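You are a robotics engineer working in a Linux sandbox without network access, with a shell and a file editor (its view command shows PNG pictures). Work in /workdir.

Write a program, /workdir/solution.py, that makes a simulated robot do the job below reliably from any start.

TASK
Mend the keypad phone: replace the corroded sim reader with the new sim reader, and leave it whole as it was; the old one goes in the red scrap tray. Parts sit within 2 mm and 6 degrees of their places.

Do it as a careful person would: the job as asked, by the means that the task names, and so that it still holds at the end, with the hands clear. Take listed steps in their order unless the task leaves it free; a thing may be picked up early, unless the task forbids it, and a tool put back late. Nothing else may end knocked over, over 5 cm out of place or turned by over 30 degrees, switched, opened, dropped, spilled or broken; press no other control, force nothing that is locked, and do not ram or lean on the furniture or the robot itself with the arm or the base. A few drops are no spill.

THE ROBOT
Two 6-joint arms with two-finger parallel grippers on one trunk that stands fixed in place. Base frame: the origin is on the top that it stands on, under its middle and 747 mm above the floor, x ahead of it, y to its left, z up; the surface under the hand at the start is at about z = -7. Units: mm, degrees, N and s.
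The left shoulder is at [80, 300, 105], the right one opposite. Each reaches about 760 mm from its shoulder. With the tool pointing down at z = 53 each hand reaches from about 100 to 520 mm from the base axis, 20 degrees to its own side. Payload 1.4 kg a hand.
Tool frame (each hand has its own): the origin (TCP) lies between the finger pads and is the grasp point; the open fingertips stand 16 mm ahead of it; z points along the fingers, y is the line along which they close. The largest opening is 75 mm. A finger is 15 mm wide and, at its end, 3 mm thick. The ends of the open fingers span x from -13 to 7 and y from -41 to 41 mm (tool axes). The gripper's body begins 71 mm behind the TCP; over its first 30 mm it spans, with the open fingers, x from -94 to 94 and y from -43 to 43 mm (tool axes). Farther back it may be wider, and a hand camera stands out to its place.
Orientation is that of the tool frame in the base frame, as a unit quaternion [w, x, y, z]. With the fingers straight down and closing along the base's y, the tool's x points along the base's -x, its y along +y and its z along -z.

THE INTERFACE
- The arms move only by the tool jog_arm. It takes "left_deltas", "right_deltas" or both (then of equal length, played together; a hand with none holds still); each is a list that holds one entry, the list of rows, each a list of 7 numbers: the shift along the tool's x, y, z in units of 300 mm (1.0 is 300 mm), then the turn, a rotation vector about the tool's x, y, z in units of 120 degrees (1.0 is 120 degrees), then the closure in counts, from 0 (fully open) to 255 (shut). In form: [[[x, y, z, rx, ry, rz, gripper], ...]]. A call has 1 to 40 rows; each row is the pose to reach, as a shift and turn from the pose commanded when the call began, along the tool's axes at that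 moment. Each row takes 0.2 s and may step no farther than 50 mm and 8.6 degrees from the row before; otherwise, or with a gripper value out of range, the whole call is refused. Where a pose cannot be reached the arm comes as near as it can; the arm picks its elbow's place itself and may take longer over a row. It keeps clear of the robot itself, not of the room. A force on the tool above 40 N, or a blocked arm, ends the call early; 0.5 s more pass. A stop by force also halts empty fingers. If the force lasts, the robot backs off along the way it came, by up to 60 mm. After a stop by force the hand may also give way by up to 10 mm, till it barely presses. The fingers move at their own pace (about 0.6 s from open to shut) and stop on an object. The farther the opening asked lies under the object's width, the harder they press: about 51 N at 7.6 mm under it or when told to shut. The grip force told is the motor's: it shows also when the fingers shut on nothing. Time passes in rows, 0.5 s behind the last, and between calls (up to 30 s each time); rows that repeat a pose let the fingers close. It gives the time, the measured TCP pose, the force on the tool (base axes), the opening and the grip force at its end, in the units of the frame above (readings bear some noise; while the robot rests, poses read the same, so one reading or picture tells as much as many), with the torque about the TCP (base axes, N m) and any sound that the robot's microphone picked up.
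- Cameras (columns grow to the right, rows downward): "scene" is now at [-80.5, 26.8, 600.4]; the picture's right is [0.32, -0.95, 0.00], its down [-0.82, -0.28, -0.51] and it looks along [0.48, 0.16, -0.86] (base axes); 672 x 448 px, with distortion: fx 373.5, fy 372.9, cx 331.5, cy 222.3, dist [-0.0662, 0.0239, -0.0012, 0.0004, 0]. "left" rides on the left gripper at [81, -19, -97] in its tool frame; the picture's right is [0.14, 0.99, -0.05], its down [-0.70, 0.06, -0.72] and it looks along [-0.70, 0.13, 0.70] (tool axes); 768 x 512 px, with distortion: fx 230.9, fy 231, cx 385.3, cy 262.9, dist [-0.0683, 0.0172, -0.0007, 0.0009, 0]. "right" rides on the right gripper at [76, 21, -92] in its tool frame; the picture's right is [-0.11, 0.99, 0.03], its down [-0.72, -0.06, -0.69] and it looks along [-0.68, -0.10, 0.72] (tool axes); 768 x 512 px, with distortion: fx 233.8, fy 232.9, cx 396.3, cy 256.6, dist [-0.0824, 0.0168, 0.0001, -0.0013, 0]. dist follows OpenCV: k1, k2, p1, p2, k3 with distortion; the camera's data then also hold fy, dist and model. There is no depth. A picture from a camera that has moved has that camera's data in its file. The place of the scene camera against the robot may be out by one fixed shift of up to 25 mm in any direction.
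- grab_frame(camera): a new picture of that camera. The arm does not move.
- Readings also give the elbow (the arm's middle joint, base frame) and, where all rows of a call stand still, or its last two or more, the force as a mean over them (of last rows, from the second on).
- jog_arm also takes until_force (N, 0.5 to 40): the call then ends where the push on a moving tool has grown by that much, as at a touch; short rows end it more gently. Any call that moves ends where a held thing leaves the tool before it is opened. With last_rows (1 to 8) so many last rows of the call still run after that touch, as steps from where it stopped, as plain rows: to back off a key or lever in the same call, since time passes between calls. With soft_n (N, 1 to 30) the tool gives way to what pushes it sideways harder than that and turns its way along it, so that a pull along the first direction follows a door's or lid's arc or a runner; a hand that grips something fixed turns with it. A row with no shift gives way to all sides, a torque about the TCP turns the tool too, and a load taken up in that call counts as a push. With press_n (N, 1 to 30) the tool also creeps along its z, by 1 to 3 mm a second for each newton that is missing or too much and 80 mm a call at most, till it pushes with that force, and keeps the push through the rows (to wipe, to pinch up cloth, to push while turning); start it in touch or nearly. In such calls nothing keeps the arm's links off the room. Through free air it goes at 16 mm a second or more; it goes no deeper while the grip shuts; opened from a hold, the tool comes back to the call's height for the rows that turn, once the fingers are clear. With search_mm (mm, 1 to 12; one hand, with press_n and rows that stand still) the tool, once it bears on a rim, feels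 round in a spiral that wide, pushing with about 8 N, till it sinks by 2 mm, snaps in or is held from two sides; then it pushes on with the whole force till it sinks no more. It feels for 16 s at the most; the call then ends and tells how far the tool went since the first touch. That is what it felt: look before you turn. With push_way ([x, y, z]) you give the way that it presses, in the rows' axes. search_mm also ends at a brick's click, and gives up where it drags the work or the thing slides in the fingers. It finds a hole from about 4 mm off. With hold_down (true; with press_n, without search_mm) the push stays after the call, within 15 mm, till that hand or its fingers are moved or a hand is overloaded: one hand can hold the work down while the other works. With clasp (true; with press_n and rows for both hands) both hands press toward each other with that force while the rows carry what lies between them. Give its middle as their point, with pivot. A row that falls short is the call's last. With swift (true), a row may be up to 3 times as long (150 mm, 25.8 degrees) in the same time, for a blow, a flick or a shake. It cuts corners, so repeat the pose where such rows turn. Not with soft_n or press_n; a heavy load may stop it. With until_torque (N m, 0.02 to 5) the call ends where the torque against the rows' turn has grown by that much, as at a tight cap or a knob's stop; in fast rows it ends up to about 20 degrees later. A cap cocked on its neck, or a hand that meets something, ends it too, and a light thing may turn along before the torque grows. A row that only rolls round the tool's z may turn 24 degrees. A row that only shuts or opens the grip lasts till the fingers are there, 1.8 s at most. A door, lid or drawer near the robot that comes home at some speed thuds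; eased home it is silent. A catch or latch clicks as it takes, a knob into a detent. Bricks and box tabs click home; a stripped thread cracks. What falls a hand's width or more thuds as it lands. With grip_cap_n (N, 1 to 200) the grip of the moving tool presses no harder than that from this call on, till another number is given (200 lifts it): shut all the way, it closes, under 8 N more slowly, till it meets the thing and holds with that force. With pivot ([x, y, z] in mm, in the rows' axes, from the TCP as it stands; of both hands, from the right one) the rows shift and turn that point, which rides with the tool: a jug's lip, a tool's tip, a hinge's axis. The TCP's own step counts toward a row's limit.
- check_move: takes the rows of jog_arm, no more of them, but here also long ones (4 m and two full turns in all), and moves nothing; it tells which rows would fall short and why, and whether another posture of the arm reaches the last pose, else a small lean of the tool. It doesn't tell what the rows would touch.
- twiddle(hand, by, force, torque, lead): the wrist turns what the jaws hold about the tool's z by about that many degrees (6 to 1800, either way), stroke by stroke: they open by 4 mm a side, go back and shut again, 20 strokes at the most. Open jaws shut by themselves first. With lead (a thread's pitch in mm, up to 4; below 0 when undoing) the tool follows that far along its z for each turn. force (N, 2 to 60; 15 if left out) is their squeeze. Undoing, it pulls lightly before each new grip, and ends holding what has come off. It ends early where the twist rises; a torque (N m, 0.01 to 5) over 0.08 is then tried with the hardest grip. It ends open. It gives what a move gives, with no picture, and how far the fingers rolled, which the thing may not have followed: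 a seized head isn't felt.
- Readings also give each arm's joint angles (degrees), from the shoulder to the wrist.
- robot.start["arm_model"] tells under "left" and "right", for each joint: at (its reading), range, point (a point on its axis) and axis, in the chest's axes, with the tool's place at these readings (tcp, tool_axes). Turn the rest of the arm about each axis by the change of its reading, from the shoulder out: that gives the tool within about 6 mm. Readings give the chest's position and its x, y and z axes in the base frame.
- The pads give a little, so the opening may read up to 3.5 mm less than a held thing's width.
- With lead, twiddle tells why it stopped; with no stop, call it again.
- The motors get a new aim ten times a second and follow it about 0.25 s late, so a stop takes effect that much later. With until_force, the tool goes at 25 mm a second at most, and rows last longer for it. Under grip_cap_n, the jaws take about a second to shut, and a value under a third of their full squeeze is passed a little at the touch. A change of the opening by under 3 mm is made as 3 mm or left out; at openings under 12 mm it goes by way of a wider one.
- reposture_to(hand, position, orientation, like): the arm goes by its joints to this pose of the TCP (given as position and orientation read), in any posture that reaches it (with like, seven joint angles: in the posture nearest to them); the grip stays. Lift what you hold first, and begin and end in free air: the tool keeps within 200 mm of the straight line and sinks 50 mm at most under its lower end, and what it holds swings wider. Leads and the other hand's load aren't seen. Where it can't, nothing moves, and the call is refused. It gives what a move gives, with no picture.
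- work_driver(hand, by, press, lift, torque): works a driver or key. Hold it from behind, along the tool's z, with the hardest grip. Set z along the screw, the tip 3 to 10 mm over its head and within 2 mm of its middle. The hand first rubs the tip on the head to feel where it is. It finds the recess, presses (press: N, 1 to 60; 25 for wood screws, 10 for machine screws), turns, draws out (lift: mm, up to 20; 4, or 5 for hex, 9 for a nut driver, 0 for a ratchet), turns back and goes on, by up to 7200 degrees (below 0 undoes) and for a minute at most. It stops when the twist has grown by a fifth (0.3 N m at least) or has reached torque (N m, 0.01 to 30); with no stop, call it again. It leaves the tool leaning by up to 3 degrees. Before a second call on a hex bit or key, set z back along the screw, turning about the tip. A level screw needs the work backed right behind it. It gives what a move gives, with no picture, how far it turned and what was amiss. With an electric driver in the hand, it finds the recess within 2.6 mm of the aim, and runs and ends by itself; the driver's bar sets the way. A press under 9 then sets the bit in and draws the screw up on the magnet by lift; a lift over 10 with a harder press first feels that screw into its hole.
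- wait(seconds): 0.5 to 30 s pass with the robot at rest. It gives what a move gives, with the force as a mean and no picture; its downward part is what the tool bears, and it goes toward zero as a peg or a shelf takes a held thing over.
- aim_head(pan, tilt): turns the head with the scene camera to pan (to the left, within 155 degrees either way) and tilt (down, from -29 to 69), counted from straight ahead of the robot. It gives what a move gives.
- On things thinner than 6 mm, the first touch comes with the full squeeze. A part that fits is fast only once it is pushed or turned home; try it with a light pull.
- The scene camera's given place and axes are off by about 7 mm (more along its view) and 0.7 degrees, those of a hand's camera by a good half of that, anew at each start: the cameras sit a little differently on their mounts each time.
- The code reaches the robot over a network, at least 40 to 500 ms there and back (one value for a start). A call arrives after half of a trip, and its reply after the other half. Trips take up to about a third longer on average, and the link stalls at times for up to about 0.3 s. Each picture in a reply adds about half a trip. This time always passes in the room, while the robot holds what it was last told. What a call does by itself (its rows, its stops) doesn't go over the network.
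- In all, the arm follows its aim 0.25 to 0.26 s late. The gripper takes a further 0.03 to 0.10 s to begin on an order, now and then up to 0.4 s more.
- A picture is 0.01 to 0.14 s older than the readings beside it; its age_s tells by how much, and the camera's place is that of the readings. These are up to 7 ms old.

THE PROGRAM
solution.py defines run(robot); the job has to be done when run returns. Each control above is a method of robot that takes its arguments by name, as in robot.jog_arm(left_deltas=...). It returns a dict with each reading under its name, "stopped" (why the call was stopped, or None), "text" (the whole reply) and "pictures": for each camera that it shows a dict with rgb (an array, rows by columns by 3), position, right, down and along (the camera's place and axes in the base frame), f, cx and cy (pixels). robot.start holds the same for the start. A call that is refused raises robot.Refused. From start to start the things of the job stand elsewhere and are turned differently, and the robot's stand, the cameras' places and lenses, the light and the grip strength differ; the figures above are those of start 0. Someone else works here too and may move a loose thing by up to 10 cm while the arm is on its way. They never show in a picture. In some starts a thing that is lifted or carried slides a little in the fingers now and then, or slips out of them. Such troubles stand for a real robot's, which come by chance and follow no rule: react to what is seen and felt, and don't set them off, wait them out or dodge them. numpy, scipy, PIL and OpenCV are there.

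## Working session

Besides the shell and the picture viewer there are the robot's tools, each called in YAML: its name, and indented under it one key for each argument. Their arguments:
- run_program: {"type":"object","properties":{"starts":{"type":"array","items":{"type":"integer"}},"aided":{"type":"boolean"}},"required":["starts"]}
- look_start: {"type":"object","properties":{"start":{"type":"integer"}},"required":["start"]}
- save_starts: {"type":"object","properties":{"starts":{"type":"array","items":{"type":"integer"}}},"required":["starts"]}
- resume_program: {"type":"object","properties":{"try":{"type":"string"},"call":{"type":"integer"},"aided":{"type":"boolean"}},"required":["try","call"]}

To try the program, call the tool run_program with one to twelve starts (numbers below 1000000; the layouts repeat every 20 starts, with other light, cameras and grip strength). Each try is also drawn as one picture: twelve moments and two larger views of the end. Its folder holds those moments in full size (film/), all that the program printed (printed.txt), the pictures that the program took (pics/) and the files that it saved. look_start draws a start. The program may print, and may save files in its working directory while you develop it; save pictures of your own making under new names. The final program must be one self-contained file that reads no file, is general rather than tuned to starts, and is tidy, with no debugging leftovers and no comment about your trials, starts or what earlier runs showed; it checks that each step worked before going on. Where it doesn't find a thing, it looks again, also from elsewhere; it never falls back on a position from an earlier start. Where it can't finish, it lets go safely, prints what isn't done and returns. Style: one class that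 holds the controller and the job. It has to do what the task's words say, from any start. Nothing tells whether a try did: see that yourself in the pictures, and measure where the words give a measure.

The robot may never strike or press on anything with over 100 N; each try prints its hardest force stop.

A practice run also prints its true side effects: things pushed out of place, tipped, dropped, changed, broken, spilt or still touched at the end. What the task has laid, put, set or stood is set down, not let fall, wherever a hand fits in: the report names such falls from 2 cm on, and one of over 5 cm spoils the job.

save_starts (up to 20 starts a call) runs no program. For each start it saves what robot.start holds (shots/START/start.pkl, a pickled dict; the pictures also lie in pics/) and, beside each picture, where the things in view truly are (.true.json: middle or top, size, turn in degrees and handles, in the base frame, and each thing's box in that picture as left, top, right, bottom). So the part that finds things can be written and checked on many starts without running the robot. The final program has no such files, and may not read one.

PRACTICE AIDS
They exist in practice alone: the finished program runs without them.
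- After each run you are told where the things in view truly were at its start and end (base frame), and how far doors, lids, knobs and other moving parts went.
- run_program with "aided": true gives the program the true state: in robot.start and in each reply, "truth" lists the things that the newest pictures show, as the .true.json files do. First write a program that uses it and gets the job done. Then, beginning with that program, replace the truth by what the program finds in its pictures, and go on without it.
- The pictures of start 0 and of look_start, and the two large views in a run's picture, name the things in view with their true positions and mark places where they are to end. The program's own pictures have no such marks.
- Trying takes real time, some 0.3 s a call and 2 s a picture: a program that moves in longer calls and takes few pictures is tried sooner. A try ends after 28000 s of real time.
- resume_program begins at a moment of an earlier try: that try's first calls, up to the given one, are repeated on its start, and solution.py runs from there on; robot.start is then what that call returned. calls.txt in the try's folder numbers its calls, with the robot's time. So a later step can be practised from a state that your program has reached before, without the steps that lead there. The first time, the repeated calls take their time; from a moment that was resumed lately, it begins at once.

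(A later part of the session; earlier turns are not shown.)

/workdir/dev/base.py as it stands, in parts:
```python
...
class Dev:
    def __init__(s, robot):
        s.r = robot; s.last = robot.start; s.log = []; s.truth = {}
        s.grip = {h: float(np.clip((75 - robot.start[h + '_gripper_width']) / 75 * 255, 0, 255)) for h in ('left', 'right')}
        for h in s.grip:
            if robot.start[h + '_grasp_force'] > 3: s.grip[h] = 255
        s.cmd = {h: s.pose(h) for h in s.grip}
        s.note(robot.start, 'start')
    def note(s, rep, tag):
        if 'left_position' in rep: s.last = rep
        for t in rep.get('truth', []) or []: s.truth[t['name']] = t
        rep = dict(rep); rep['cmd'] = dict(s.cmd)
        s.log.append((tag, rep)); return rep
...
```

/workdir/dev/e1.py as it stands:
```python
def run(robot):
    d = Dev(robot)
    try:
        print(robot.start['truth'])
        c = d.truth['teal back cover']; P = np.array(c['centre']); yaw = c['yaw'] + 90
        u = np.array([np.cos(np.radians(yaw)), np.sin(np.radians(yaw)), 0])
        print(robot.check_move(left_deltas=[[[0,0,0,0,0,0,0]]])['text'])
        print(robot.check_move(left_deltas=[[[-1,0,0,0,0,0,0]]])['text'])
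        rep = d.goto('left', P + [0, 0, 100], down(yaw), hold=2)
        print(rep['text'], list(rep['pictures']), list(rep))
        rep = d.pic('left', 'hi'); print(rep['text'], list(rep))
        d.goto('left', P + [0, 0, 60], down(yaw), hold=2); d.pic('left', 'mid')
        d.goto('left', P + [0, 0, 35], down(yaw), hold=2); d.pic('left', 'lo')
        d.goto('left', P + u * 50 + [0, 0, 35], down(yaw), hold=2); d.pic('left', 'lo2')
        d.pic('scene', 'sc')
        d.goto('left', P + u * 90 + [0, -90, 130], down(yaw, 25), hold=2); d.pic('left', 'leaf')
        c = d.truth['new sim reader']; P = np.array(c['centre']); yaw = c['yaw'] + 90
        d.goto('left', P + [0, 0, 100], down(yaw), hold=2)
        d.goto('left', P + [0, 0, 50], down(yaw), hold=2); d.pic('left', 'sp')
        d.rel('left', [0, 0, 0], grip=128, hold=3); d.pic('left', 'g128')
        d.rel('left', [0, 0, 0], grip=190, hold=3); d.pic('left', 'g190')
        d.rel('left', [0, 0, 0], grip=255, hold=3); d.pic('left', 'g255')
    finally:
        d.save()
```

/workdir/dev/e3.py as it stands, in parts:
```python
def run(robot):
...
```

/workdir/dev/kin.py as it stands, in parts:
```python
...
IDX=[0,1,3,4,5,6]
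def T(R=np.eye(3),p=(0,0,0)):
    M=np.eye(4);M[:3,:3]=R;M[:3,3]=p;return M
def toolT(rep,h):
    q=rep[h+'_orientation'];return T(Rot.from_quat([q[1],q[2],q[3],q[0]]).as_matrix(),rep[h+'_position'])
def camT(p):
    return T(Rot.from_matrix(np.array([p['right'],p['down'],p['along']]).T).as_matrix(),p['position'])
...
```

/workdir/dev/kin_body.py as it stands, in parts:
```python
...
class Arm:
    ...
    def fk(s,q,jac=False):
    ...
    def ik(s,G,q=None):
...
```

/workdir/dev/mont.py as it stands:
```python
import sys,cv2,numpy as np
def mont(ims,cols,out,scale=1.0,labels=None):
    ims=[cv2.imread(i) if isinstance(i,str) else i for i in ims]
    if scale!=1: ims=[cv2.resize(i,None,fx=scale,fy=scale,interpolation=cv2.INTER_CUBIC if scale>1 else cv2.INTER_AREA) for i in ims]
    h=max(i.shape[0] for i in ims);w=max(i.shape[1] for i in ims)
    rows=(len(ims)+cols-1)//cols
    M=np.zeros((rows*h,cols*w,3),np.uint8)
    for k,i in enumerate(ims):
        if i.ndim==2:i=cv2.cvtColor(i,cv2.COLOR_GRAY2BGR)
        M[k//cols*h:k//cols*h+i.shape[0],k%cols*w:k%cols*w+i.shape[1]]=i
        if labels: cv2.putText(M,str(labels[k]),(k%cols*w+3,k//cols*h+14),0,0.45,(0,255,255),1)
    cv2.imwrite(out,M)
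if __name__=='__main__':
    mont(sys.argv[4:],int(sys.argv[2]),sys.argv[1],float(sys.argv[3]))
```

View /workdir/v/a.png

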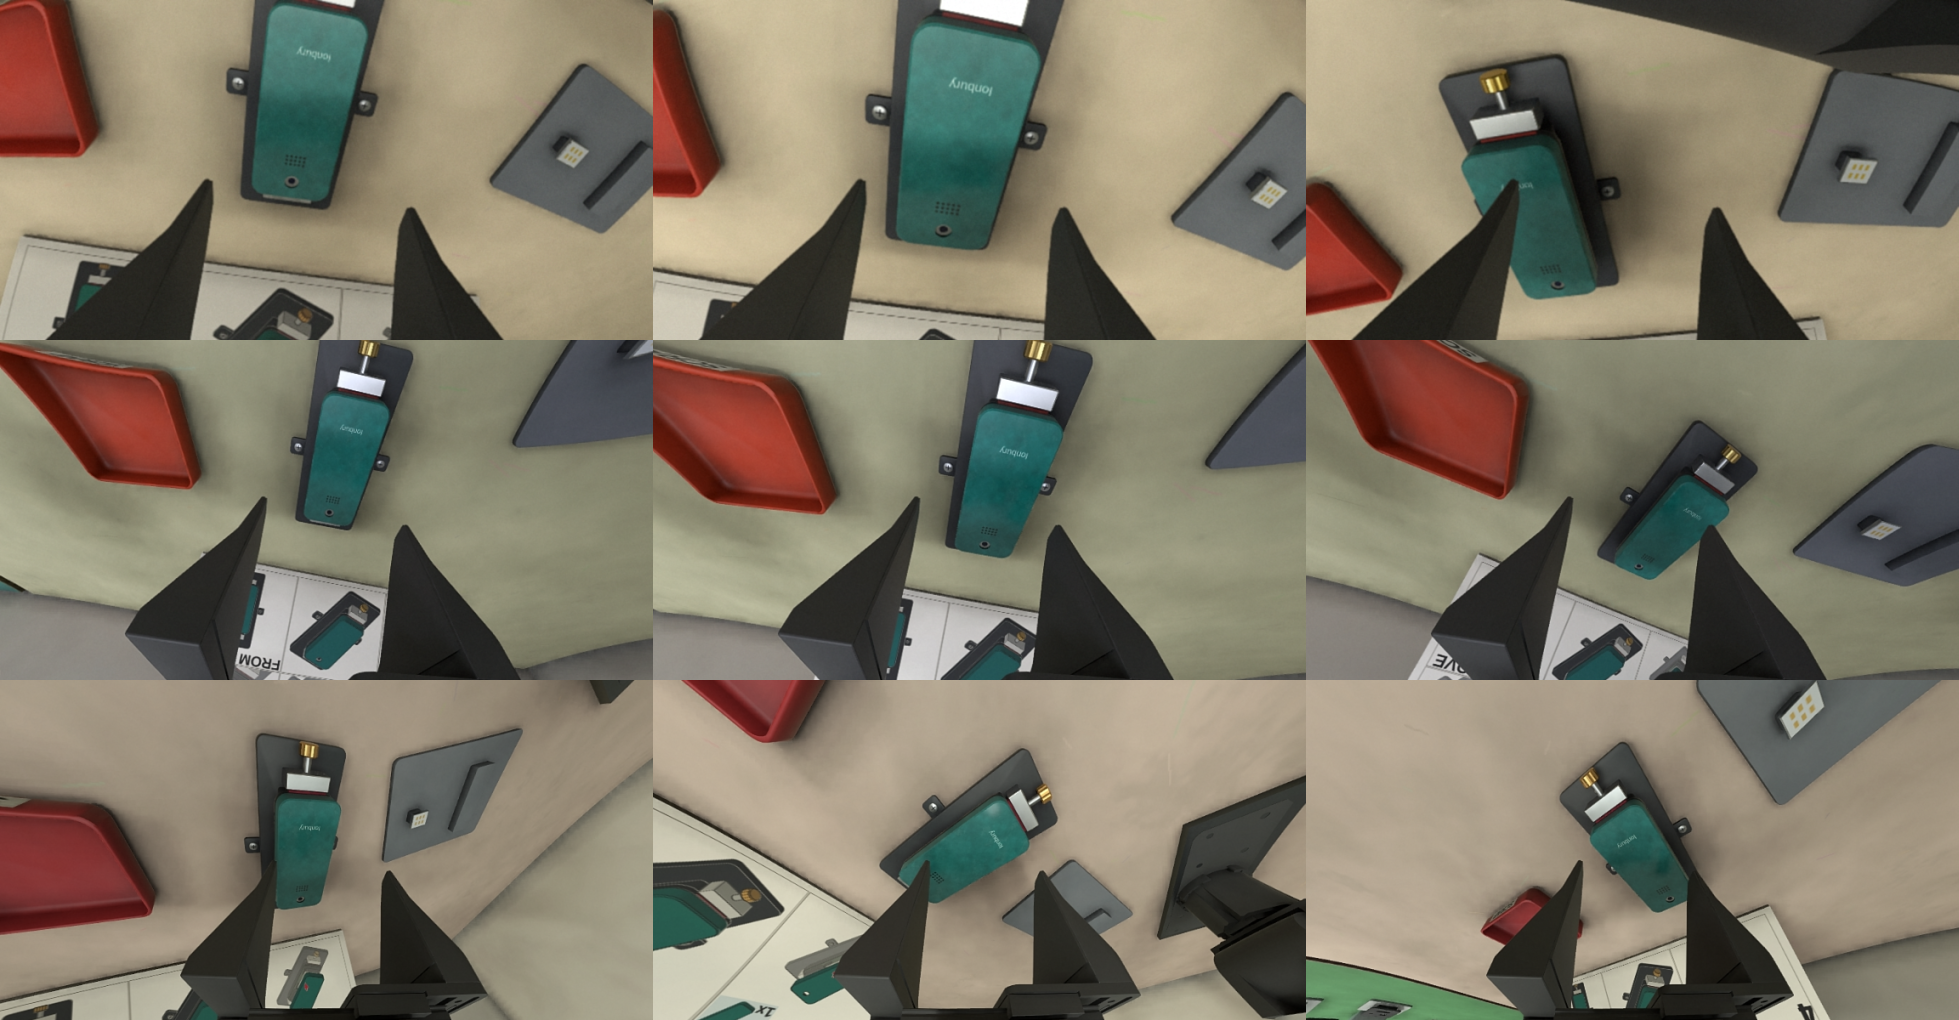

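```bash
cd /workdir
cat > dev/vis.py <<'EOF'
import numpy as np,cv2,pickle,json
from types import SimpleNamespace as NS
from scipy.spatial.transform import Rotation as Rot
from scipy.optimize import least_squares
from scipy.ndimage import map_coordinates,gaussian_filter1d
from kin import *
from mont import mont
np.set_printoptions(precision=2,suppress=True,linewidth=200)
inv=np.linalg.inv
def X(v): return T(Rot.from_rotvec(v[3:6],degrees=True).as_matrix(),v[:3])
def unX(M): return np.r_[M[:3,3],Rot.from_matrix(M[:3,:3]).as_rotvec(degrees=True)]
def flat(x,y,z,yaw): return X([x,y,z,0,0,yaw])
def ap(M,P): return np.asarray(P,float)@M[:3,:3].T+M[:3,3]
def proj(v,P):
    z=np.maximum(P[...,2],1);x=P[...,0]/z;y=P[...,1]/z;k1,k2,p1,p2,k3=v.dist;r=x*x+y*y;g=1+r*(k1+r*(k2+r*k3))
    return np.stack([v.f*(x*g+2*p1*x*y+p2*(r+2*x*x))+v.cx,v.fy*(y*g+p1*(r+2*y*y)+2*p2*x*y)+v.cy],-1)
def rays(v,px):
    K=np.array([[v.f,0,v.cx],[0,v.fy,v.cy],[0,0,1.]])
    u=cv2.undistortPointsIter(np.asarray(px,float).reshape(-1,1,2),K,np.array(v.dist,float),None,None,(3,40,1e-6)).reshape(-1,2)
    return np.c_[u,np.ones(len(u))]
def onplane(v,C,px,z):
    d=rays(v,px)@C[:3,:3].T;return C[:3,3]+d*((z-C[2,3])/d[:,2])[:,None]
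def views(path,cam='left',tags=None):
    log=pickle.load(open(path+'/log.pkl','rb'));out=[];truth={}
    for tag,r in log:
        if 'left_position' in r:last=r
        for t in r.get('truth') or []:truth[t['name']]=t
        p=r.get('pictures',{}).get(cam)
        if p is not None and (tags is None or tag.startswith(tags)):
            h=cam if cam!='scene' else 'left'
            out.append(NS(tag=tag,rgb=p['rgb'],f=p['f'],fy=p['fy'],cx=p['cx'],cy=p['cy'],dist=p['dist'],C=camT(p),tool=toolT(last,h),q=np.array(last[h+'_joint angles'])[IDX],w=last[h+'_gripper_width'],rep=last,truth=dict(truth)))
    return out,log
def ortho(v,M,z,x0,x1,y0,y1,res):
    """M: object->camera. picture: columns along x, rows along -y"""
    xs=np.arange(x0,x1,1/res);ys=np.arange(y1,y0,-1/res);G=np.stack([*np.meshgrid(xs,ys),np.full((len(ys),len(xs)),z)],-1)
    u=proj(v,ap(M,G)).astype(np.float32);return cv2.remap(v.rgb,u[...,0],u[...,1],cv2.INTER_CUBIC)
def grid(im,x0,x1,y0,y1,res,step=10):
    im=np.ascontiguousarray(im[...,::-1])
    for x in np.arange(np.ceil(x0/step)*step,x1,step):
        cv2.putText(im,'%d'%x,(int((x-x0)*res)-8,10),0,.35,(0,255,255))
        for y in np.arange(np.ceil(y0/step)*step,y1,step):
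            cv2.circle(im,(int(round((x-x0)*res)),int(round((y1-y)*res))),1,(0,255,255),-1);cv2.putText(im,'%d'%y,(0,int((y1-y)*res)+3),0,.35,(0,255,255))
    return im
def rrect(x0,x1,y0,y1,r,n=(16,8,3)):
    P=[];N=[]
    for t in (np.arange(n[0])+.5)/n[0]:
        x=x0+r+(x1-x0-2*r)*t;P+=[(x,y0),(x,y1)];N+=[(0,-1),(0,1)]
    for t in (np.arange(n[1])+.5)/n[1]:
        y=y0+r+(y1-y0-2*r)*t;P+=[(x0,y),(x1,y)];N+=[(-1,0),(1,0)]
    for t in (np.arange(n[2])+.5)/max(n[2],1)*np.pi/2:
        for sx,x in((-1,x0+r),(1,x1-r)):
            for sy,y in((-1,y0+r),(1,y1-r)):
                m=(sx*np.cos(t),sy*np.sin(t));P.append((x+r*m[0],y+r*m[1]));N.append(m)
    return np.array(P),np.array(N,float)
def sil(box,rings,eye,n):
    P,N=rrect(*box,n);rings=np.array(rings,float)
    k=np.argmax((((P-eye[:2])*N).sum(1)[:,None]-rings[:,0])/(eye[2]-rings[:,1]),1)
    return np.c_[P-N*rings[k,:1],rings[k,1]],np.c_[N,np.zeros(len(N))]
def sdf(box,P):
    x0,x1,y0,y1,r=box;q=np.abs(P[...,:2]-[(x0+x1)/2,(y0+y1)/2])-[(x1-x0)/2-r,(y1-y0)/2-r]
    return np.linalg.norm(np.maximum(q,0),axis=-1)+np.minimum(q.max(-1),0)-r
def hidden(P,eye,box,z0,z1,m=1.5):
    h=np.zeros(len(P),bool)
    for z in np.linspace(z0,z1,5):
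        t=(z-P[:,2])/(eye[2]-P[:,2]);h|=(t>1e-3)&(sdf(box,P+(eye-P)*t[:,None])<m)
    return h
def sample(v,U):
    if not hasattr(v,'F'):v.F=v.rgb.astype(np.float32)
    sh=U.shape[:-1];U=U.reshape(sh[0],-1,2).astype(np.float32)
    return cv2.remap(v.F,U[...,0],U[...,1],cv2.INTER_CUBIC,borderMode=cv2.BORDER_REPLICATE).reshape(*sh,3)
LUM=np.array([.3,.59,.11])
SIG=dict(dark=lambda c:-(c@LUM),light=lambda c:c@LUM,teal=lambda c:(c[...,1]+c[...,2])/2-c[...,0],red=lambda c:c[...,0]-c[...,1])
def edges(v,Pc,Nc,Tc,kind,R):
    u=proj(v,Pc);t=proj(v,Pc+Tc*.2)-u;t/=np.linalg.norm(t,axis=1)[:,None]+1e-12;n=np.c_[t[:,1],-t[:,0]];n*=np.sign((n*(proj(v,Pc+Nc*.2)-u)).sum(1))[:,None]
    s=np.arange(-R-3,R+3.01,.25)
    c=sample(v,u[:,None,None]+n[:,None,None]*s[:,None,None]+t[:,None,None]*np.array([-1,0,1.])[:,None]).mean(2)
    g=-gaussian_filter1d(SIG[kind](c),3,axis=1,order=1)*4;g[:,abs(s)>R]=0
    k=g.argmax(1);st=g.max(1)
    L=np.linalg.norm(gaussian_filter1d(c,2,axis=1,order=1),axis=2) if kind in('teal','red') else -gaussian_filter1d(SIG[kind](c),2,axis=1,order=1)
    k=np.where(abs(s-s[k][:,None])<=1.,L,-1).argmax(1);i=np.arange(len(k))
    a,b,cc=L[i,k-1],L[i,k],L[i,k+1];d=s[k]+.25*np.clip(.5*(a-cc)/(a-2*b+cc-1e-9),-1,1)
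    H,W=v.rgb.shape[:2]
    ok=(st>3)&(b>=a)&(b>=cc)&(u[:,0]>3)&(u[:,0]<W-4)&(u[:,1]>3)&(u[:,1]<H-4)&(Pc[:,2]>20)
    return u+n*d[:,None],n,ok
def fingermask(v,E=None,grow=7):
    E=inv(v.C)@v.tool if E is None else E;m=np.zeros(v.rgb.shape[:2],np.uint8)
    for s in(-1,1):
        P=np.array([(x,s*(v.w/2+y),z) for xs,ys,z in(((-4,4),(0,3),16),((-30,0),(0,14),-20),((-50,2),(0,34),-62)) for x in xs for y in ys])
        cv2.fillConvexPoly(m,cv2.convexHull(proj(v,ap(E,P)).astype(np.int32)),1)
    return cv2.dilate(m,np.ones((2*grow+1,)*2,np.uint8))
def at(m,u):
    return m[np.clip(u[:,1].round().astype(int),0,m.shape[0]-1),np.clip(u[:,0].round().astype(int),0,m.shape[1]-1)]
def draw(v,pts,crop=None,k=2):
    im=cv2.resize(np.ascontiguousarray(v.rgb[...,::-1]),None,fx=k,fy=k,interpolation=cv2.INTER_CUBIC)
    for U,c in zip(pts,[(0,255,255),(255,0,255),(0,0,255),(255,255,0)]):
        for u in U:
            if abs(u).max()<3000:cv2.circle(im,tuple(int(round(x)) for x in((u+.5)*k-.5)*8),10,c,-1,cv2.LINE_AA,3)
    return im if crop is None else im[crop[1]*k:crop[3]*k,crop[0]*k:crop[2]*k]
EOF
cd dev; python3 -c "
from vis import *
ims=[]
for s in (0,6,9):
    V,log=views(f'../runs/004_start{s}',tags='view');c=V[0].truth['teal back cover'];zt=V[0].truth['leaflet']['foot_top_z'][0]
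    P=flat(*c['centre'][:2],zt,c['yaw']+90);v=V[2]
    for z in (3,38):ims.append(grid(ortho(v,inv(v.C)@P,z,-120,90,-60,60,4),-120,90,-60,60,4))
mont(ims,2,'../v/a.png')
"
```

```text
(no output)
```

View /workdir/v/a.png

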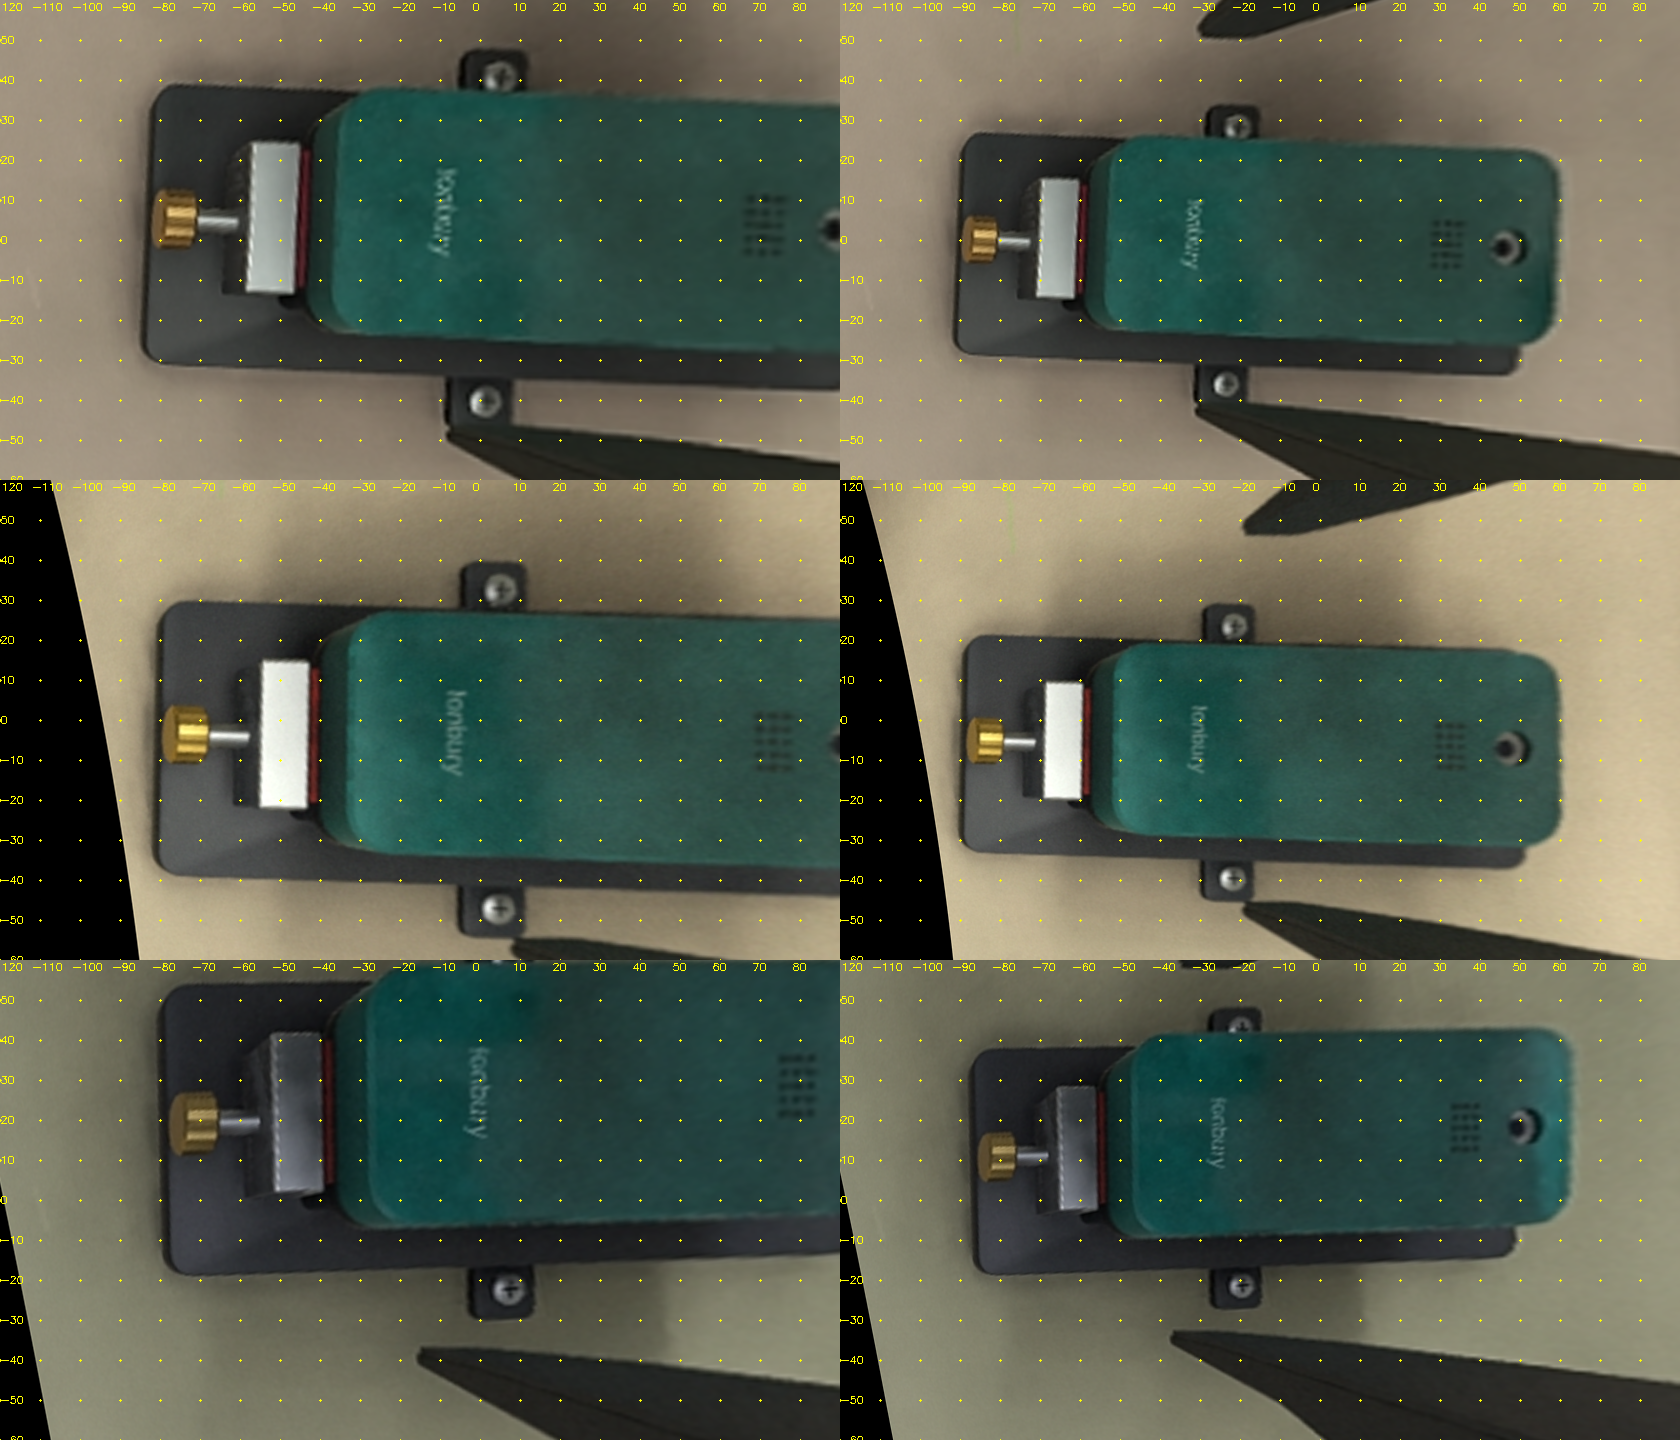

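```bash
cd /workdir/dev && cat > ba1.py <<'EOF'
from vis import *
import sys
def solve(f,x0,it=6,eps=1e-3):
    x=np.array(x0,float)
    for _ in range(it):
        r=f(x);J=np.array([(f(x+e*eps)-r)/eps for e in np.eye(len(x))]).T
        x=x-np.linalg.lstsq(J,r,rcond=None)[0]
    return x
def model(g,eye):
    """list of (P,N,kind,visible) in base"""
    out=[];Ph=flat(g['px'],g['py'],g['zt'],g['pyaw']);e=ap(inv(Ph),eye)
    cov=(-g['cl'],g['cl'],-g['cw'],g['cw'],g['cr']);pl=(g['x0'],g['x1'],-g['pw'],g['pw'],g['pr']);tab=(g['tx']-g['tl'],g['tx']+g['tl'],-g['tw'],g['tw'],2)
    def add(M,P,N,kind,ok):
        P=ap(M,P);N=N@M[:3,:3].T;Q=ap(inv(Ph),P)
        if kind!='teal':ok=ok&~hidden(Q,e,cov,15,g['cz1'],2.5)&~hidden(Q,e,(-68,68,-17,17,1),3,26)&~hidden(Q,e,(-88,-60,-8,8,1),5,24)
        out.append((P,N,kind,ok))
    P,N=sil(cov,[(0,g['cz0']),(0,g['cz1']-g['cf']),(g['cf']*.3,g['cz1']-g['cf']*.3),(g['cf'],g['cz1'])],e,(24,10,4));add(Ph,P,N,'teal',np.ones(len(P),bool))
    P,N=sil(pl,[(0,0),(0,g['ph'])],e,(30,16,2));add(Ph,P,N,'dark',abs(P[:,0]-g['tx'])>13)
    P,N=sil(tab,[(0,0),(0,g['th'])],e,(4,40,0));add(Ph,P,N,'dark',~hidden(P-[0,0,.01],e,pl,g['th'],g['ph'],2))
    M=flat(g['rx'],g['ry'],g['zt'],g['ryaw']);P,N=sil((-g['rl'],g['rl'],-g['rw'],g['rw'],5),[(0,0),(0,g['rh'])],ap(inv(M),eye),(20,20,0));add(M,P,N,'dark',np.ones(len(P),bool))
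    M=flat(g['sx'],g['sy'],g['zt'],g['syaw']);P,N=sil((-g['sl'],g['sl'],-g['sw'],g['sw'],14),[(g['si'],0),(0,g['sh'])],ap(inv(M),eye),(14,14,0));add(M,P,N,'red',N[:,0]>-.5)
    return out
def run(s):
    V,log=views(f'../runs/004_start{s}',tags='view');tr=V[-1].truth;c=tr['teal back cover'];r=tr['spares rest'];t=tr['red scrap tray'];k=c['size'][1]/109
    G=dict(zt=(tr['leaflet']['foot_top_z'][0],.01),px=(c['centre'][0],.3),py=(c['centre'][1],.3),pyaw=(c['yaw']+90,.3),cl=(c['size'][1]/2,.15),cw=(24*k,1),cr=(9,2),cz0=(27*k,1),cz1=(38.5*k,.5),cf=(1.5,1),
      x0=(-86*k,5),x1=(80*k,9),pw=(34*k,2),pr=(6,2),ph=(6,3),tx=(0,3),tl=(8,1),tw=(48*k,2),th=(3,2),
      rx=(r['centre'][0],.3),ry=(r['centre'][1],.3),ryaw=(r['yaw']+90,.3),rl=(r['size'][1]/2,.15),rw=(r['size'][0]/2,.15),rh=(3,2),
      sx=(t['centre'][0],.3),sy=(t['centre'][1],.3),syaw=(t['yaw']+90,.3),sl=(t['size'][1]/2,.15),sw=(t['size'][0]/2,.15),sh=(t['size'][2],.3),si=(1,3))
    K=list(G);g0=np.array([G[k][0] for k in K],float);gs=np.array([G[k][1] for k in K]);gv=g0.copy()
    def measure(v,R):
        v.eye=v.E[:3,3].copy();I=inv(v.E);v.m=[];fm=fingermask(v,grow=12)
        for P,N,kind,ok in model(dict(zip(K,gv)),v.eye):
            Pc=ap(I,P);u,n,o=edges(v,Pc,N@I[:3,:3].T,np.cross(N,[0,0,1])@I[:3,:3].T,kind,R);v.m.append((u,n,o&ok&(at(fm,u)==0)&(np.hypot(Pc[:,0],Pc[:,1])<1.9*Pc[:,2])))
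        v.u,v.n,v.ok=[np.concatenate(a) for a in zip(*v.m)]
    def pts(v,g):return np.concatenate([m[0] for m in model(dict(zip(K,g)),v.eye)])[v.ok]
    def res(v,E,P):return((proj(v,ap(inv(E),P))-v.u[v.ok])*v.n[v.ok]).sum(1)
    for v in V:
        v.E=v.C.copy()
        m=(SIG['teal'](v.rgb.astype(float))>15).astype(np.uint8);n,lab,st,ce=cv2.connectedComponentsWithStats(m);best=None
        for i in range(1,n):
            if st[i,4]<1500:continue
            Q=onplane(v,v.C,np.argwhere(lab==i)[::5,::-1],c['centre'][2]+4);m=np.array(cv2.minAreaRect(Q[:,:2].astype(np.float32))[0])-c['centre'][:2]
            if best is None or np.linalg.norm(m)<np.linalg.norm(best):best=m
        v.E[:2,3]-=best
        for R in(20,14,10,6,4):
            measure(v,R);P=pts(v,gv);x=least_squares(lambda x:np.r_[res(v,v.E@X(x),P),x/10],np.zeros(6),loss='cauchy',f_scale=R/4).x;v.E=v.E@X(x)
    bias=0
    for R in(8,5,3,2,2,2):
        for v in V:measure(v,R)
        for it in range(3):
            n=len(K)+1+6*len(V);H=np.zeros((n,n));b=np.zeros(n);H[:len(K),:len(K)]=np.diag(1/gs**2);b[:len(K)]=(gv-g0)/gs**2
            for i,v in enumerate(V):
                P=pts(v,gv);r0=res(v,v.E,P);J=np.zeros((len(r0),n))
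                for j in range(len(K)):J[:,j]=(res(v,v.E,pts(v,gv+np.eye(len(K))[j]*1e-3))-r0)/1e-3
                for j in range(6):J[:,len(K)+1+6*i+j]=(res(v,v.E@X(np.eye(6)[j]*1e-3),P)-r0)/1e-3
                J[:,len(K)]=1;r0=r0+bias;J[abs(J)>100]=0
                w=1/(1+(r0/(R/6))**2)/.5**2;H+=J.T@(J*w[:,None]);b+=J.T@(w*r0);v.r=r0
            d=-np.linalg.solve(H,b);gv+=d[:len(K)];bias+=d[len(K)]
            for i,v in enumerate(V):v.E=v.E@X(d[len(K)+1+6*i:][:6])
    print(s,'bias %.2f'%bias,' '.join('%s=%.2f(%+.1f)'%(k,a,a-b) for k,a,b in zip(K,gv,g0)))
    for v in V:print(np.median(abs(v.r)).round(2),len(v.r),v.E[:3,3]-v.C[:3,3],Rot.from_matrix(v.E[:3,:3]@v.C[:3,:3].T).as_rotvec(degrees=True))
    pickle.dump([v.E for v in V],open(f'true{s}.pkl','wb'))
    return [draw(v,[proj(v,ap(inv(v.E),pts(v,gv))),v.u[v.ok][abs(v.r)>.7]],(100,0,668,340)) for v in (V[0],V[3])]
if __name__=='__main__':
    mont(sum([run(s) for s in(0,6,9)],[]),2,'../v/a.png',.75)
EOF
export OMP_NUM_THREADS=1; time python3 ba1.py
```

```text
0 bias -0.29 zt=-7.00(+0.0) px=302.90(-0.1) py=100.62(-0.4) pyaw=6.91(-0.1) cl=54.44(-0.1) cw=23.54(-0.5) cr=9.28(+0.3) cz0=24.67(-2.3) cz1=37.39(-1.1) cf=-0.46(-2.0) x0=-83.80(+2.2) x1=84.57(+4.6) pw=33.48(-0.5) pr=6.06(+0.1) ph=7.46(+1.5) tx=0.24(+0.2) tl=7.96(-0.0) tw=47.05(-0.9) th=1.85(-1.1) rx=231.06(+0.1) ry=267.29(+0.3) ryaw=25.38(+0.4) rl=58.92(-0.1) rw=76.64(+0.1) rh=5.11(+2.1) sx=335.04(+0.0) sy=-82.90(+0.1) syaw=7.07(+0.1) sl=44.01(+0.0) sw=55.47(-0.0) sh=23.50(-0.5) si=1.87(+0.9)
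0.1 286 [ 2.43 -3.14 -4.06] [-0.56  0.07  2.2 ]
0.1 250 [ 2.14 -2.98 -3.95] [-0.58  0.03  2.14]
0.1 254 [ 2.33 -2.95 -4.44] [-0.44  0.1   2.22]
0.14 204 [-0.9  -5.08 -5.23] [-0.78 -0.18  2.  ]
0.08 222 [ 4.85 -1.77 -3.9 ] [-0.44  0.12  2.18]
0.11 245 [ 1.48 -4.   -5.51] [-0.08 -0.38  2.06]
0.11 223 [ 2.54 -2.94 -4.1 ] [-0.86  0.11  1.97]
0.12 216 [ 3.33 -2.77 -6.31] [-0.81 -0.56  2.41]
0.1 245 [ 1.16 -4.16 -2.05] [-0.47  0.47  1.7 ]
0.1 166 [ 5.43  0.51 -2.46] [-0.61 -0.09  2.06]
0.09 141 [-2.48 -3.53 -5.53] [-0.84  0.02  2.27]
0.09 252 [ 1.19 -3.76 -4.01] [-0.57  0.01  1.87]
6 bias -0.21 zt=-7.00(+0.0) px=221.87(-0.1) py=213.52(-0.5) pyaw=2.13(+0.1) cl=53.44(-0.1) cw=23.13(-0.4) cr=8.99(-0.0) cz0=24.55(-2.0) cz1=36.38(-1.4) cf=-0.43(-1.9) x0=-82.18(+2.2) x1=82.55(+4.0) pw=32.70(-0.7) pr=5.73(-0.3) ph=7.49(+1.5) tx=0.12(+0.1) tl=7.59(-0.4) tw=45.97(-1.1) th=1.92(-1.1) rx=219.09(+0.1) ry=439.36(+0.4) ryaw=-9.62(+0.4) rl=50.96(-0.0) rw=70.54(+0.0) rh=5.20(+2.2) sx=241.04(+0.0) sy=23.13(+0.1) syaw=8.67(-0.3) sl=47.02(+0.0) sw=62.46(-0.0) sh=24.47(-0.5) si=4.06(+3.1)
0.13 220 [ 1.53 -2.44 -3.21] [1.72 1.05 1.78]
0.11 184 [ 1.77 -2.59 -3.25] [1.73 1.08 1.82]
0.15 204 [ 2.4  -2.36 -4.46] [1.79 0.83 1.84]
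0.17 192 [ 0.07 -3.24 -3.03] [1.68 0.94 1.65]
0.11 206 [ 3.79 -2.13 -5.75] [1.9  0.7  1.73]
0.13 227 [ 1.65 -4.02 -2.39] [2.33 0.68 1.09]
0.47 141 [-8.48 -3.01 -9.18] [ 1.66 -1.66  2.15]
0.11 172 [ 2.95 -0.29 -5.15] [ 1.65 -0.27  1.55]
0.11 183 [ 0.69 -5.59 -2.23] [1.73 2.03 1.57]
0.13 133 [ 4.98 -2.93 -6.59] [1.44 0.94 1.8 ]
0.11 138 [-0.52  0.51 -1.01] [1.99 0.78 1.87]
0.11 184 [ 0.79 -3.28 -3.35] [1.77 1.01 1.46]
9 bias -0.23 zt=-3.00(-0.0) px=305.08(+0.1) py=-40.04(-0.0) pyaw=13.07(+0.1) cl=53.60(+0.1) cw=23.58(+0.0) cr=9.28(+0.3) cz0=25.74(-0.8) cz1=37.44(-0.4) cf=1.46(-0.0) x0=-82.33(+2.1) x1=82.59(+4.1) pw=32.75(-0.6) pr=5.95(-0.0) ph=7.28(+1.3) tx=0.00(+0.0) tl=7.74(-0.3) tw=45.99(-1.1) th=1.86(-1.1) rx=146.99(-0.0) ry=129.99(-0.0) ryaw=28.09(+0.1) rl=57.53(+0.0) rw=77.56(+0.1) rh=5.15(+2.2) sx=358.93(-0.1) sy=-226.96(+0.0) syaw=18.00(+0.0) sl=47.49(-0.0) sw=55.98(-0.0) sh=23.20(-0.8) si=2.38(+1.4)
0.12 211 [ -4.89  -8.93 -10.93] [-1.54 -2.83 -1.83]
0.12 186 [ -4.67  -8.6  -10.9 ] [-1.44 -2.85 -1.81]
0.09 187 [ -4.38  -8.57 -12.  ] [-1.59 -2.51 -1.8 ]
0.12 169 [ -6.05 -10.16 -12.93] [-1.69 -2.5  -1.85]
0.08 210 [-3.36 -7.1  -9.15] [-1.6  -2.7  -1.65]
0.1 200 [ -7.62  -8.11 -13.75] [-2.14 -3.09 -1.74]
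0.15 156 [-0.47 -8.86 -9.3 ] [-1.3  -2.04 -1.59]
0.13 158 [ -1.    -8.36 -11.16] [-1.75 -2.24 -1.67]
0.13 154 [ -3.18 -10.66  -4.85] [-0.99 -3.16 -1.27]
0.22 128 [ -0.14 -18.14  -5.96] [ 3.29 -2.27 -1.52]
0.16 104 [ -7.31   0.57 -11.61] [-6.62 -3.47 -1.45]
0.13 149 [ -3.53 -10.14  -9.44] [-0.92 -3.02 -1.79]
real	0m53.066s
user	0m52.731s
sys	0m0.224s
```

View /workdir/v/a.png

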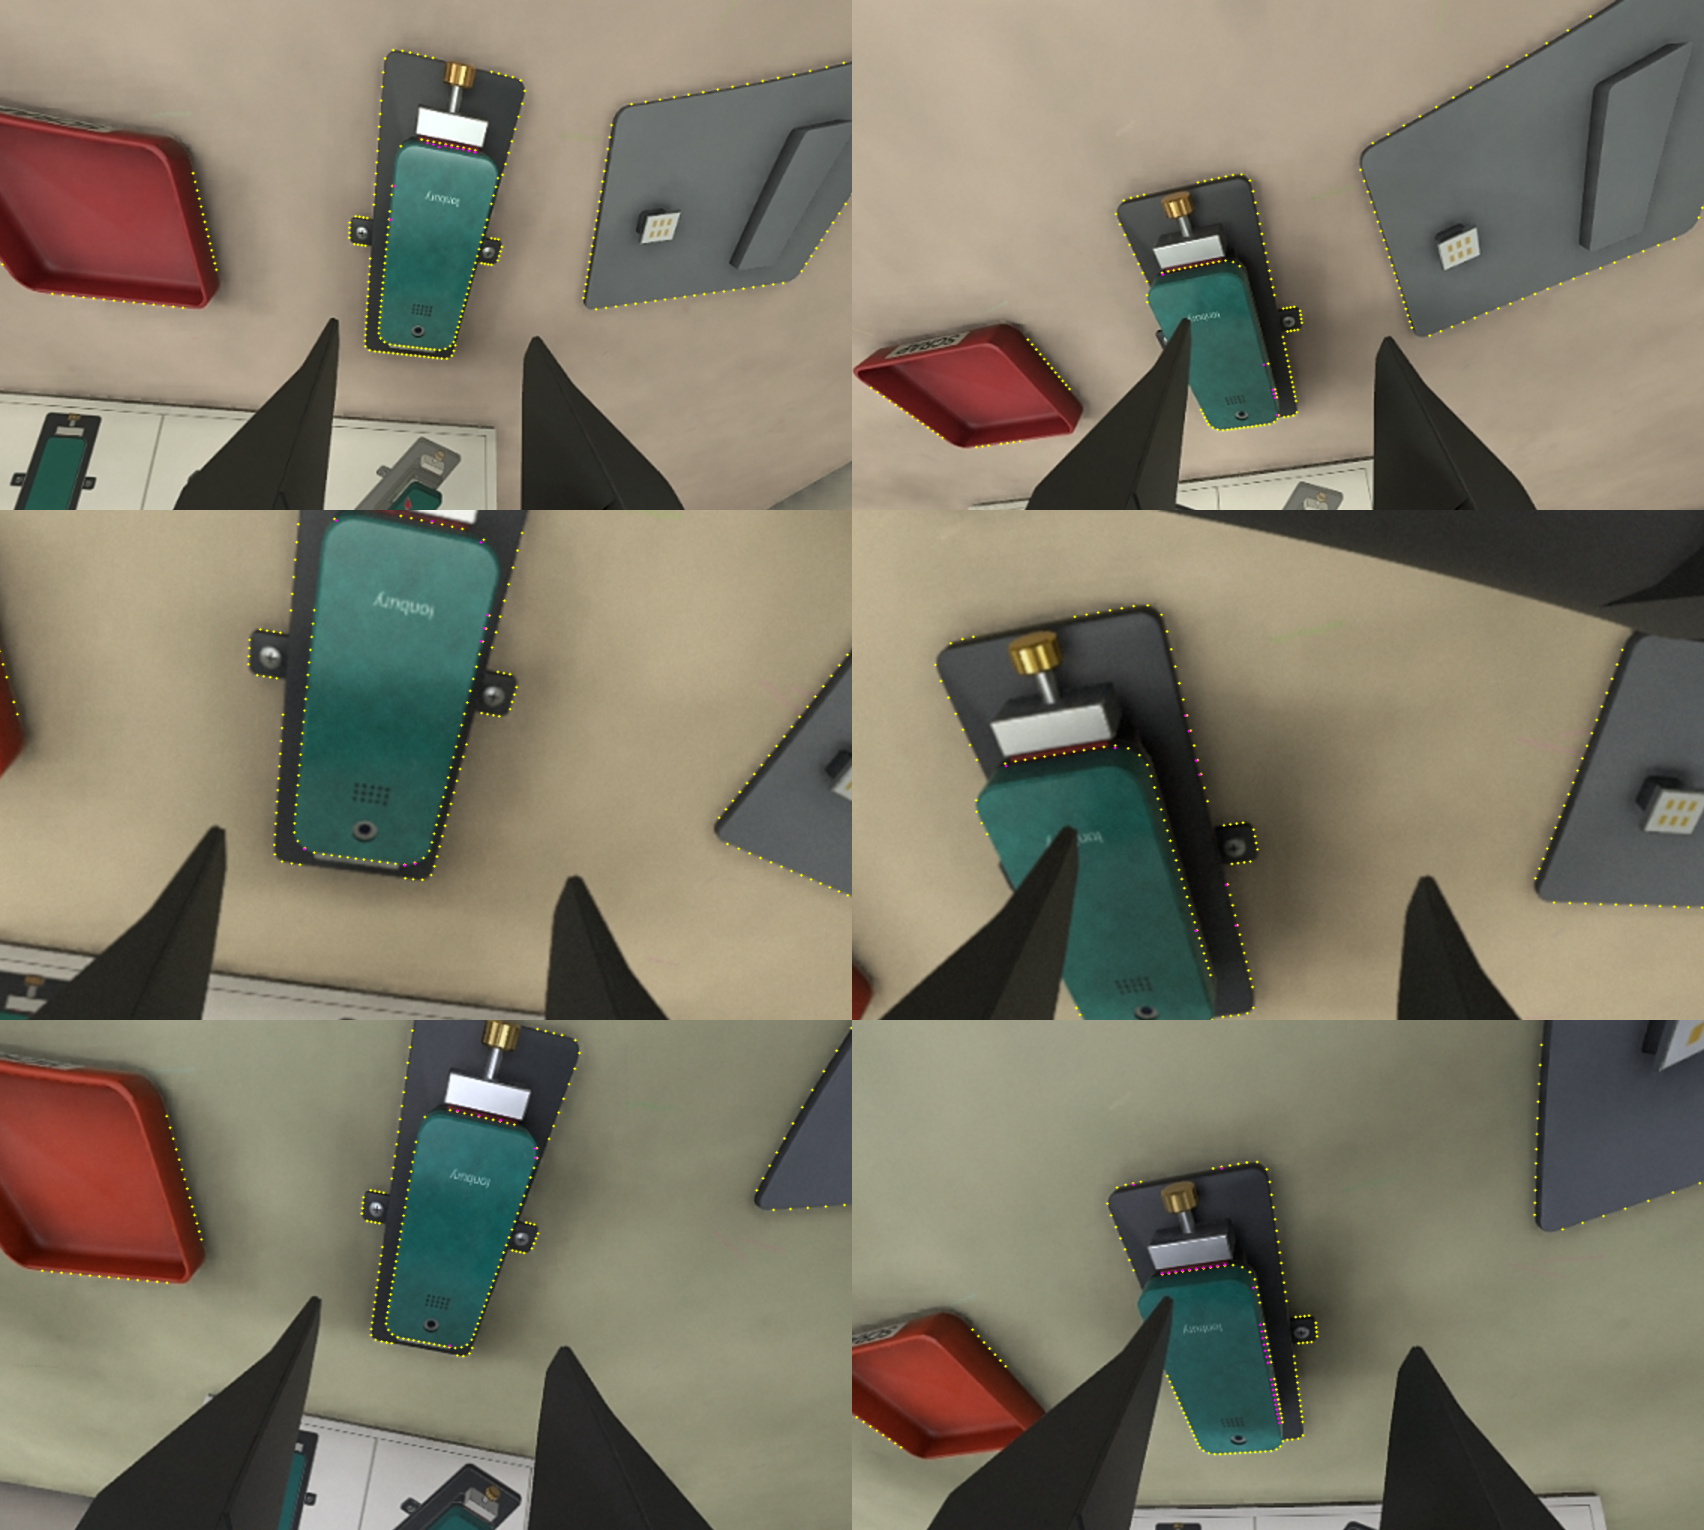

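```bash
cd /workdir/dev && cat > kc.py <<'EOF'
from vis import *
for s in (0,6,9):
    V,log=views(f'../runs/004_start{s}',tags='view');E=pickle.load(open(f'true{s}.pkl','rb'));A=Arm(log[0][1],'left')
    if s==6:del V[6],E[6]
    if s==9:del V[9:11],E[9:11]
    mount=X(np.mean([unX(inv(v.tool)@v.C) for v in V],0))
    print('mount sd',np.std([unX(inv(mount)@inv(v.tool)@v.C) for v in V],0))
    for v in V:v.qq=A.ik(v.C@inv(mount),v.q)[0]
    def grav(q):
        J=A.fk(q,True)[1];return J[2]/300
    for name in('off','off+grav','off+base'):
        def f(x,pr=True):
            r=[]
            for v,e in zip(V,E):
                q=v.qq+x[:6]+(x[12:18]*grav(v.qq) if name=='off+grav' else 0)
                M=(X(x[12:18]) if name=='off+base' else np.eye(4))@A.fk(q)@mount@X(x[6:12])
                r.append(np.r_[e[:3,3]-M[:3,3],Rot.from_matrix(e[:3,:3]@M[:3,:3].T).as_rotvec(degrees=True)*3])
            return np.r_[np.ravel(r),x/np.r_[[10]*6,20,20,20,2,2,2,[5]*6]] if pr else np.array(r)
        x=least_squares(f,np.zeros(18)).x
        print(s,name,x[:6],x[6:12],x[12:],f(x,0).std(0))
        if name=='off' and s==0:print(f(x,0))
EOF
python3 kc.py
```

```text
mount sd [0.24 0.14 0.15 0.05 0.06 0.05]
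0 off [-0.5  -0.76  1.53 -1.26 -0.7   1.61] [-2.85 -0.76  2.41 -0.12  0.15  0.14] [0. 0. 0. 0. 0. 0.] [0.37 0.42 0.52 0.41 0.44 0.41]
[[-0.15  0.58  0.22  0.07  0.4   0.26]
 [-0.    0.45  0.12  0.1   0.22  0.11]
 [ 0.28  0.41 -0.1   0.43  0.31  0.33]
 [-0.33 -0.66  0.16 -0.41 -0.21 -0.33]
 [ 0.21  0.16 -0.36  0.49 -0.02  0.22]
 [ 0.09 -0.63 -0.97  0.   -0.99 -0.21]
 [-0.    0.43 -0.13  0.39  0.5  -0.09]
 [ 0.49  0.01 -0.52 -0.88 -0.28  0.69]
 [-0.39 -0.47  0.57  0.55  0.31 -0.65]
 [-0.06 -0.11  1.19  0.1  -0.65 -0.12]
 [ 0.51  0.22 -0.2  -0.39  0.33  0.48]
 [-0.87 -0.3   0.07  0.17  0.16 -0.7 ]]
0 off+grav [-0.54 -1.42  1.54 -0.63 -0.66  1.57] [-2.93 -2.21  3.29 -0.01  0.11  0.11] [-0.   -0.66  0.56 -1.93 -0.78 -1.81] [0.34 0.37 0.39 0.23 0.28 0.34]
0 off+base [-0.29 -1.02  1.45 -1.5  -1.05  1.46] [-2.83 -1.16  2.91 -0.11  0.14  0.13] [ 0.24  1.57 -0.81  0.66  0.28  0.36] [0.38 0.43 0.41 0.38 0.45 0.38]
mount sd [0.22 0.11 0.2  0.04 0.05 0.05]
6 off [-0.29  1.07 -1.41  1.63  1.42  1.44] [-0.62 -6.07  4.27  0.3   0.03 -0.03] [0. 0. 0. 0. 0. 0.] [0.65 0.92 0.81 0.36 0.54 0.36]
6 off+grav [-0.37  1.36 -2.78  1.87  1.39  1.36] [-0.75 -7.25  4.88  0.41  0.06  0.02] [-0.    0.7  -1.58 -0.01 -0.64 -0.21] [0.48 0.85 0.72 0.37 0.44 0.33]
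6 off+base [-1.08 -1.25  0.84  1.22  1.46  1.99] [-0.58 -2.07 -0.11  0.28  0.06 -0.03] [ 0.31  0.08 -2.09  0.09  0.49 -1.37] [0.34 0.37 0.43 0.29 0.44 0.35]
mount sd [0.32 0.2  0.26 0.04 0.06 0.06]
9 off [ 1.38 -1.89  2.63 -3.19  0.73 -0.31] [-7.54 -6.23  8.82 -0.49 -0.34 -0.07] [0. 0. 0. 0. 0. 0.] [0.77 0.96 0.85 0.91 0.73 0.41]
9 off+grav [ 1.19 -2.29  3.32 -2.67  0.62 -0.46] [-7.32 -8.    8.24 -0.43 -0.43 -0.16] [ 0.   -0.43  1.48 -2.52 -1.37 -4.24] [0.71 0.99 0.47 0.77 0.63 0.3 ]
9 off+base [ 2.18 -0.85  1.05 -3.09  0.58 -1.49] [-8.83 -3.8   8.59  0.08 -0.31  0.03] [-0.82 -1.96 -2.38  0.48 -0.32  2.15] [0.75 0.25 0.33 0.45 0.54 0.26]
```

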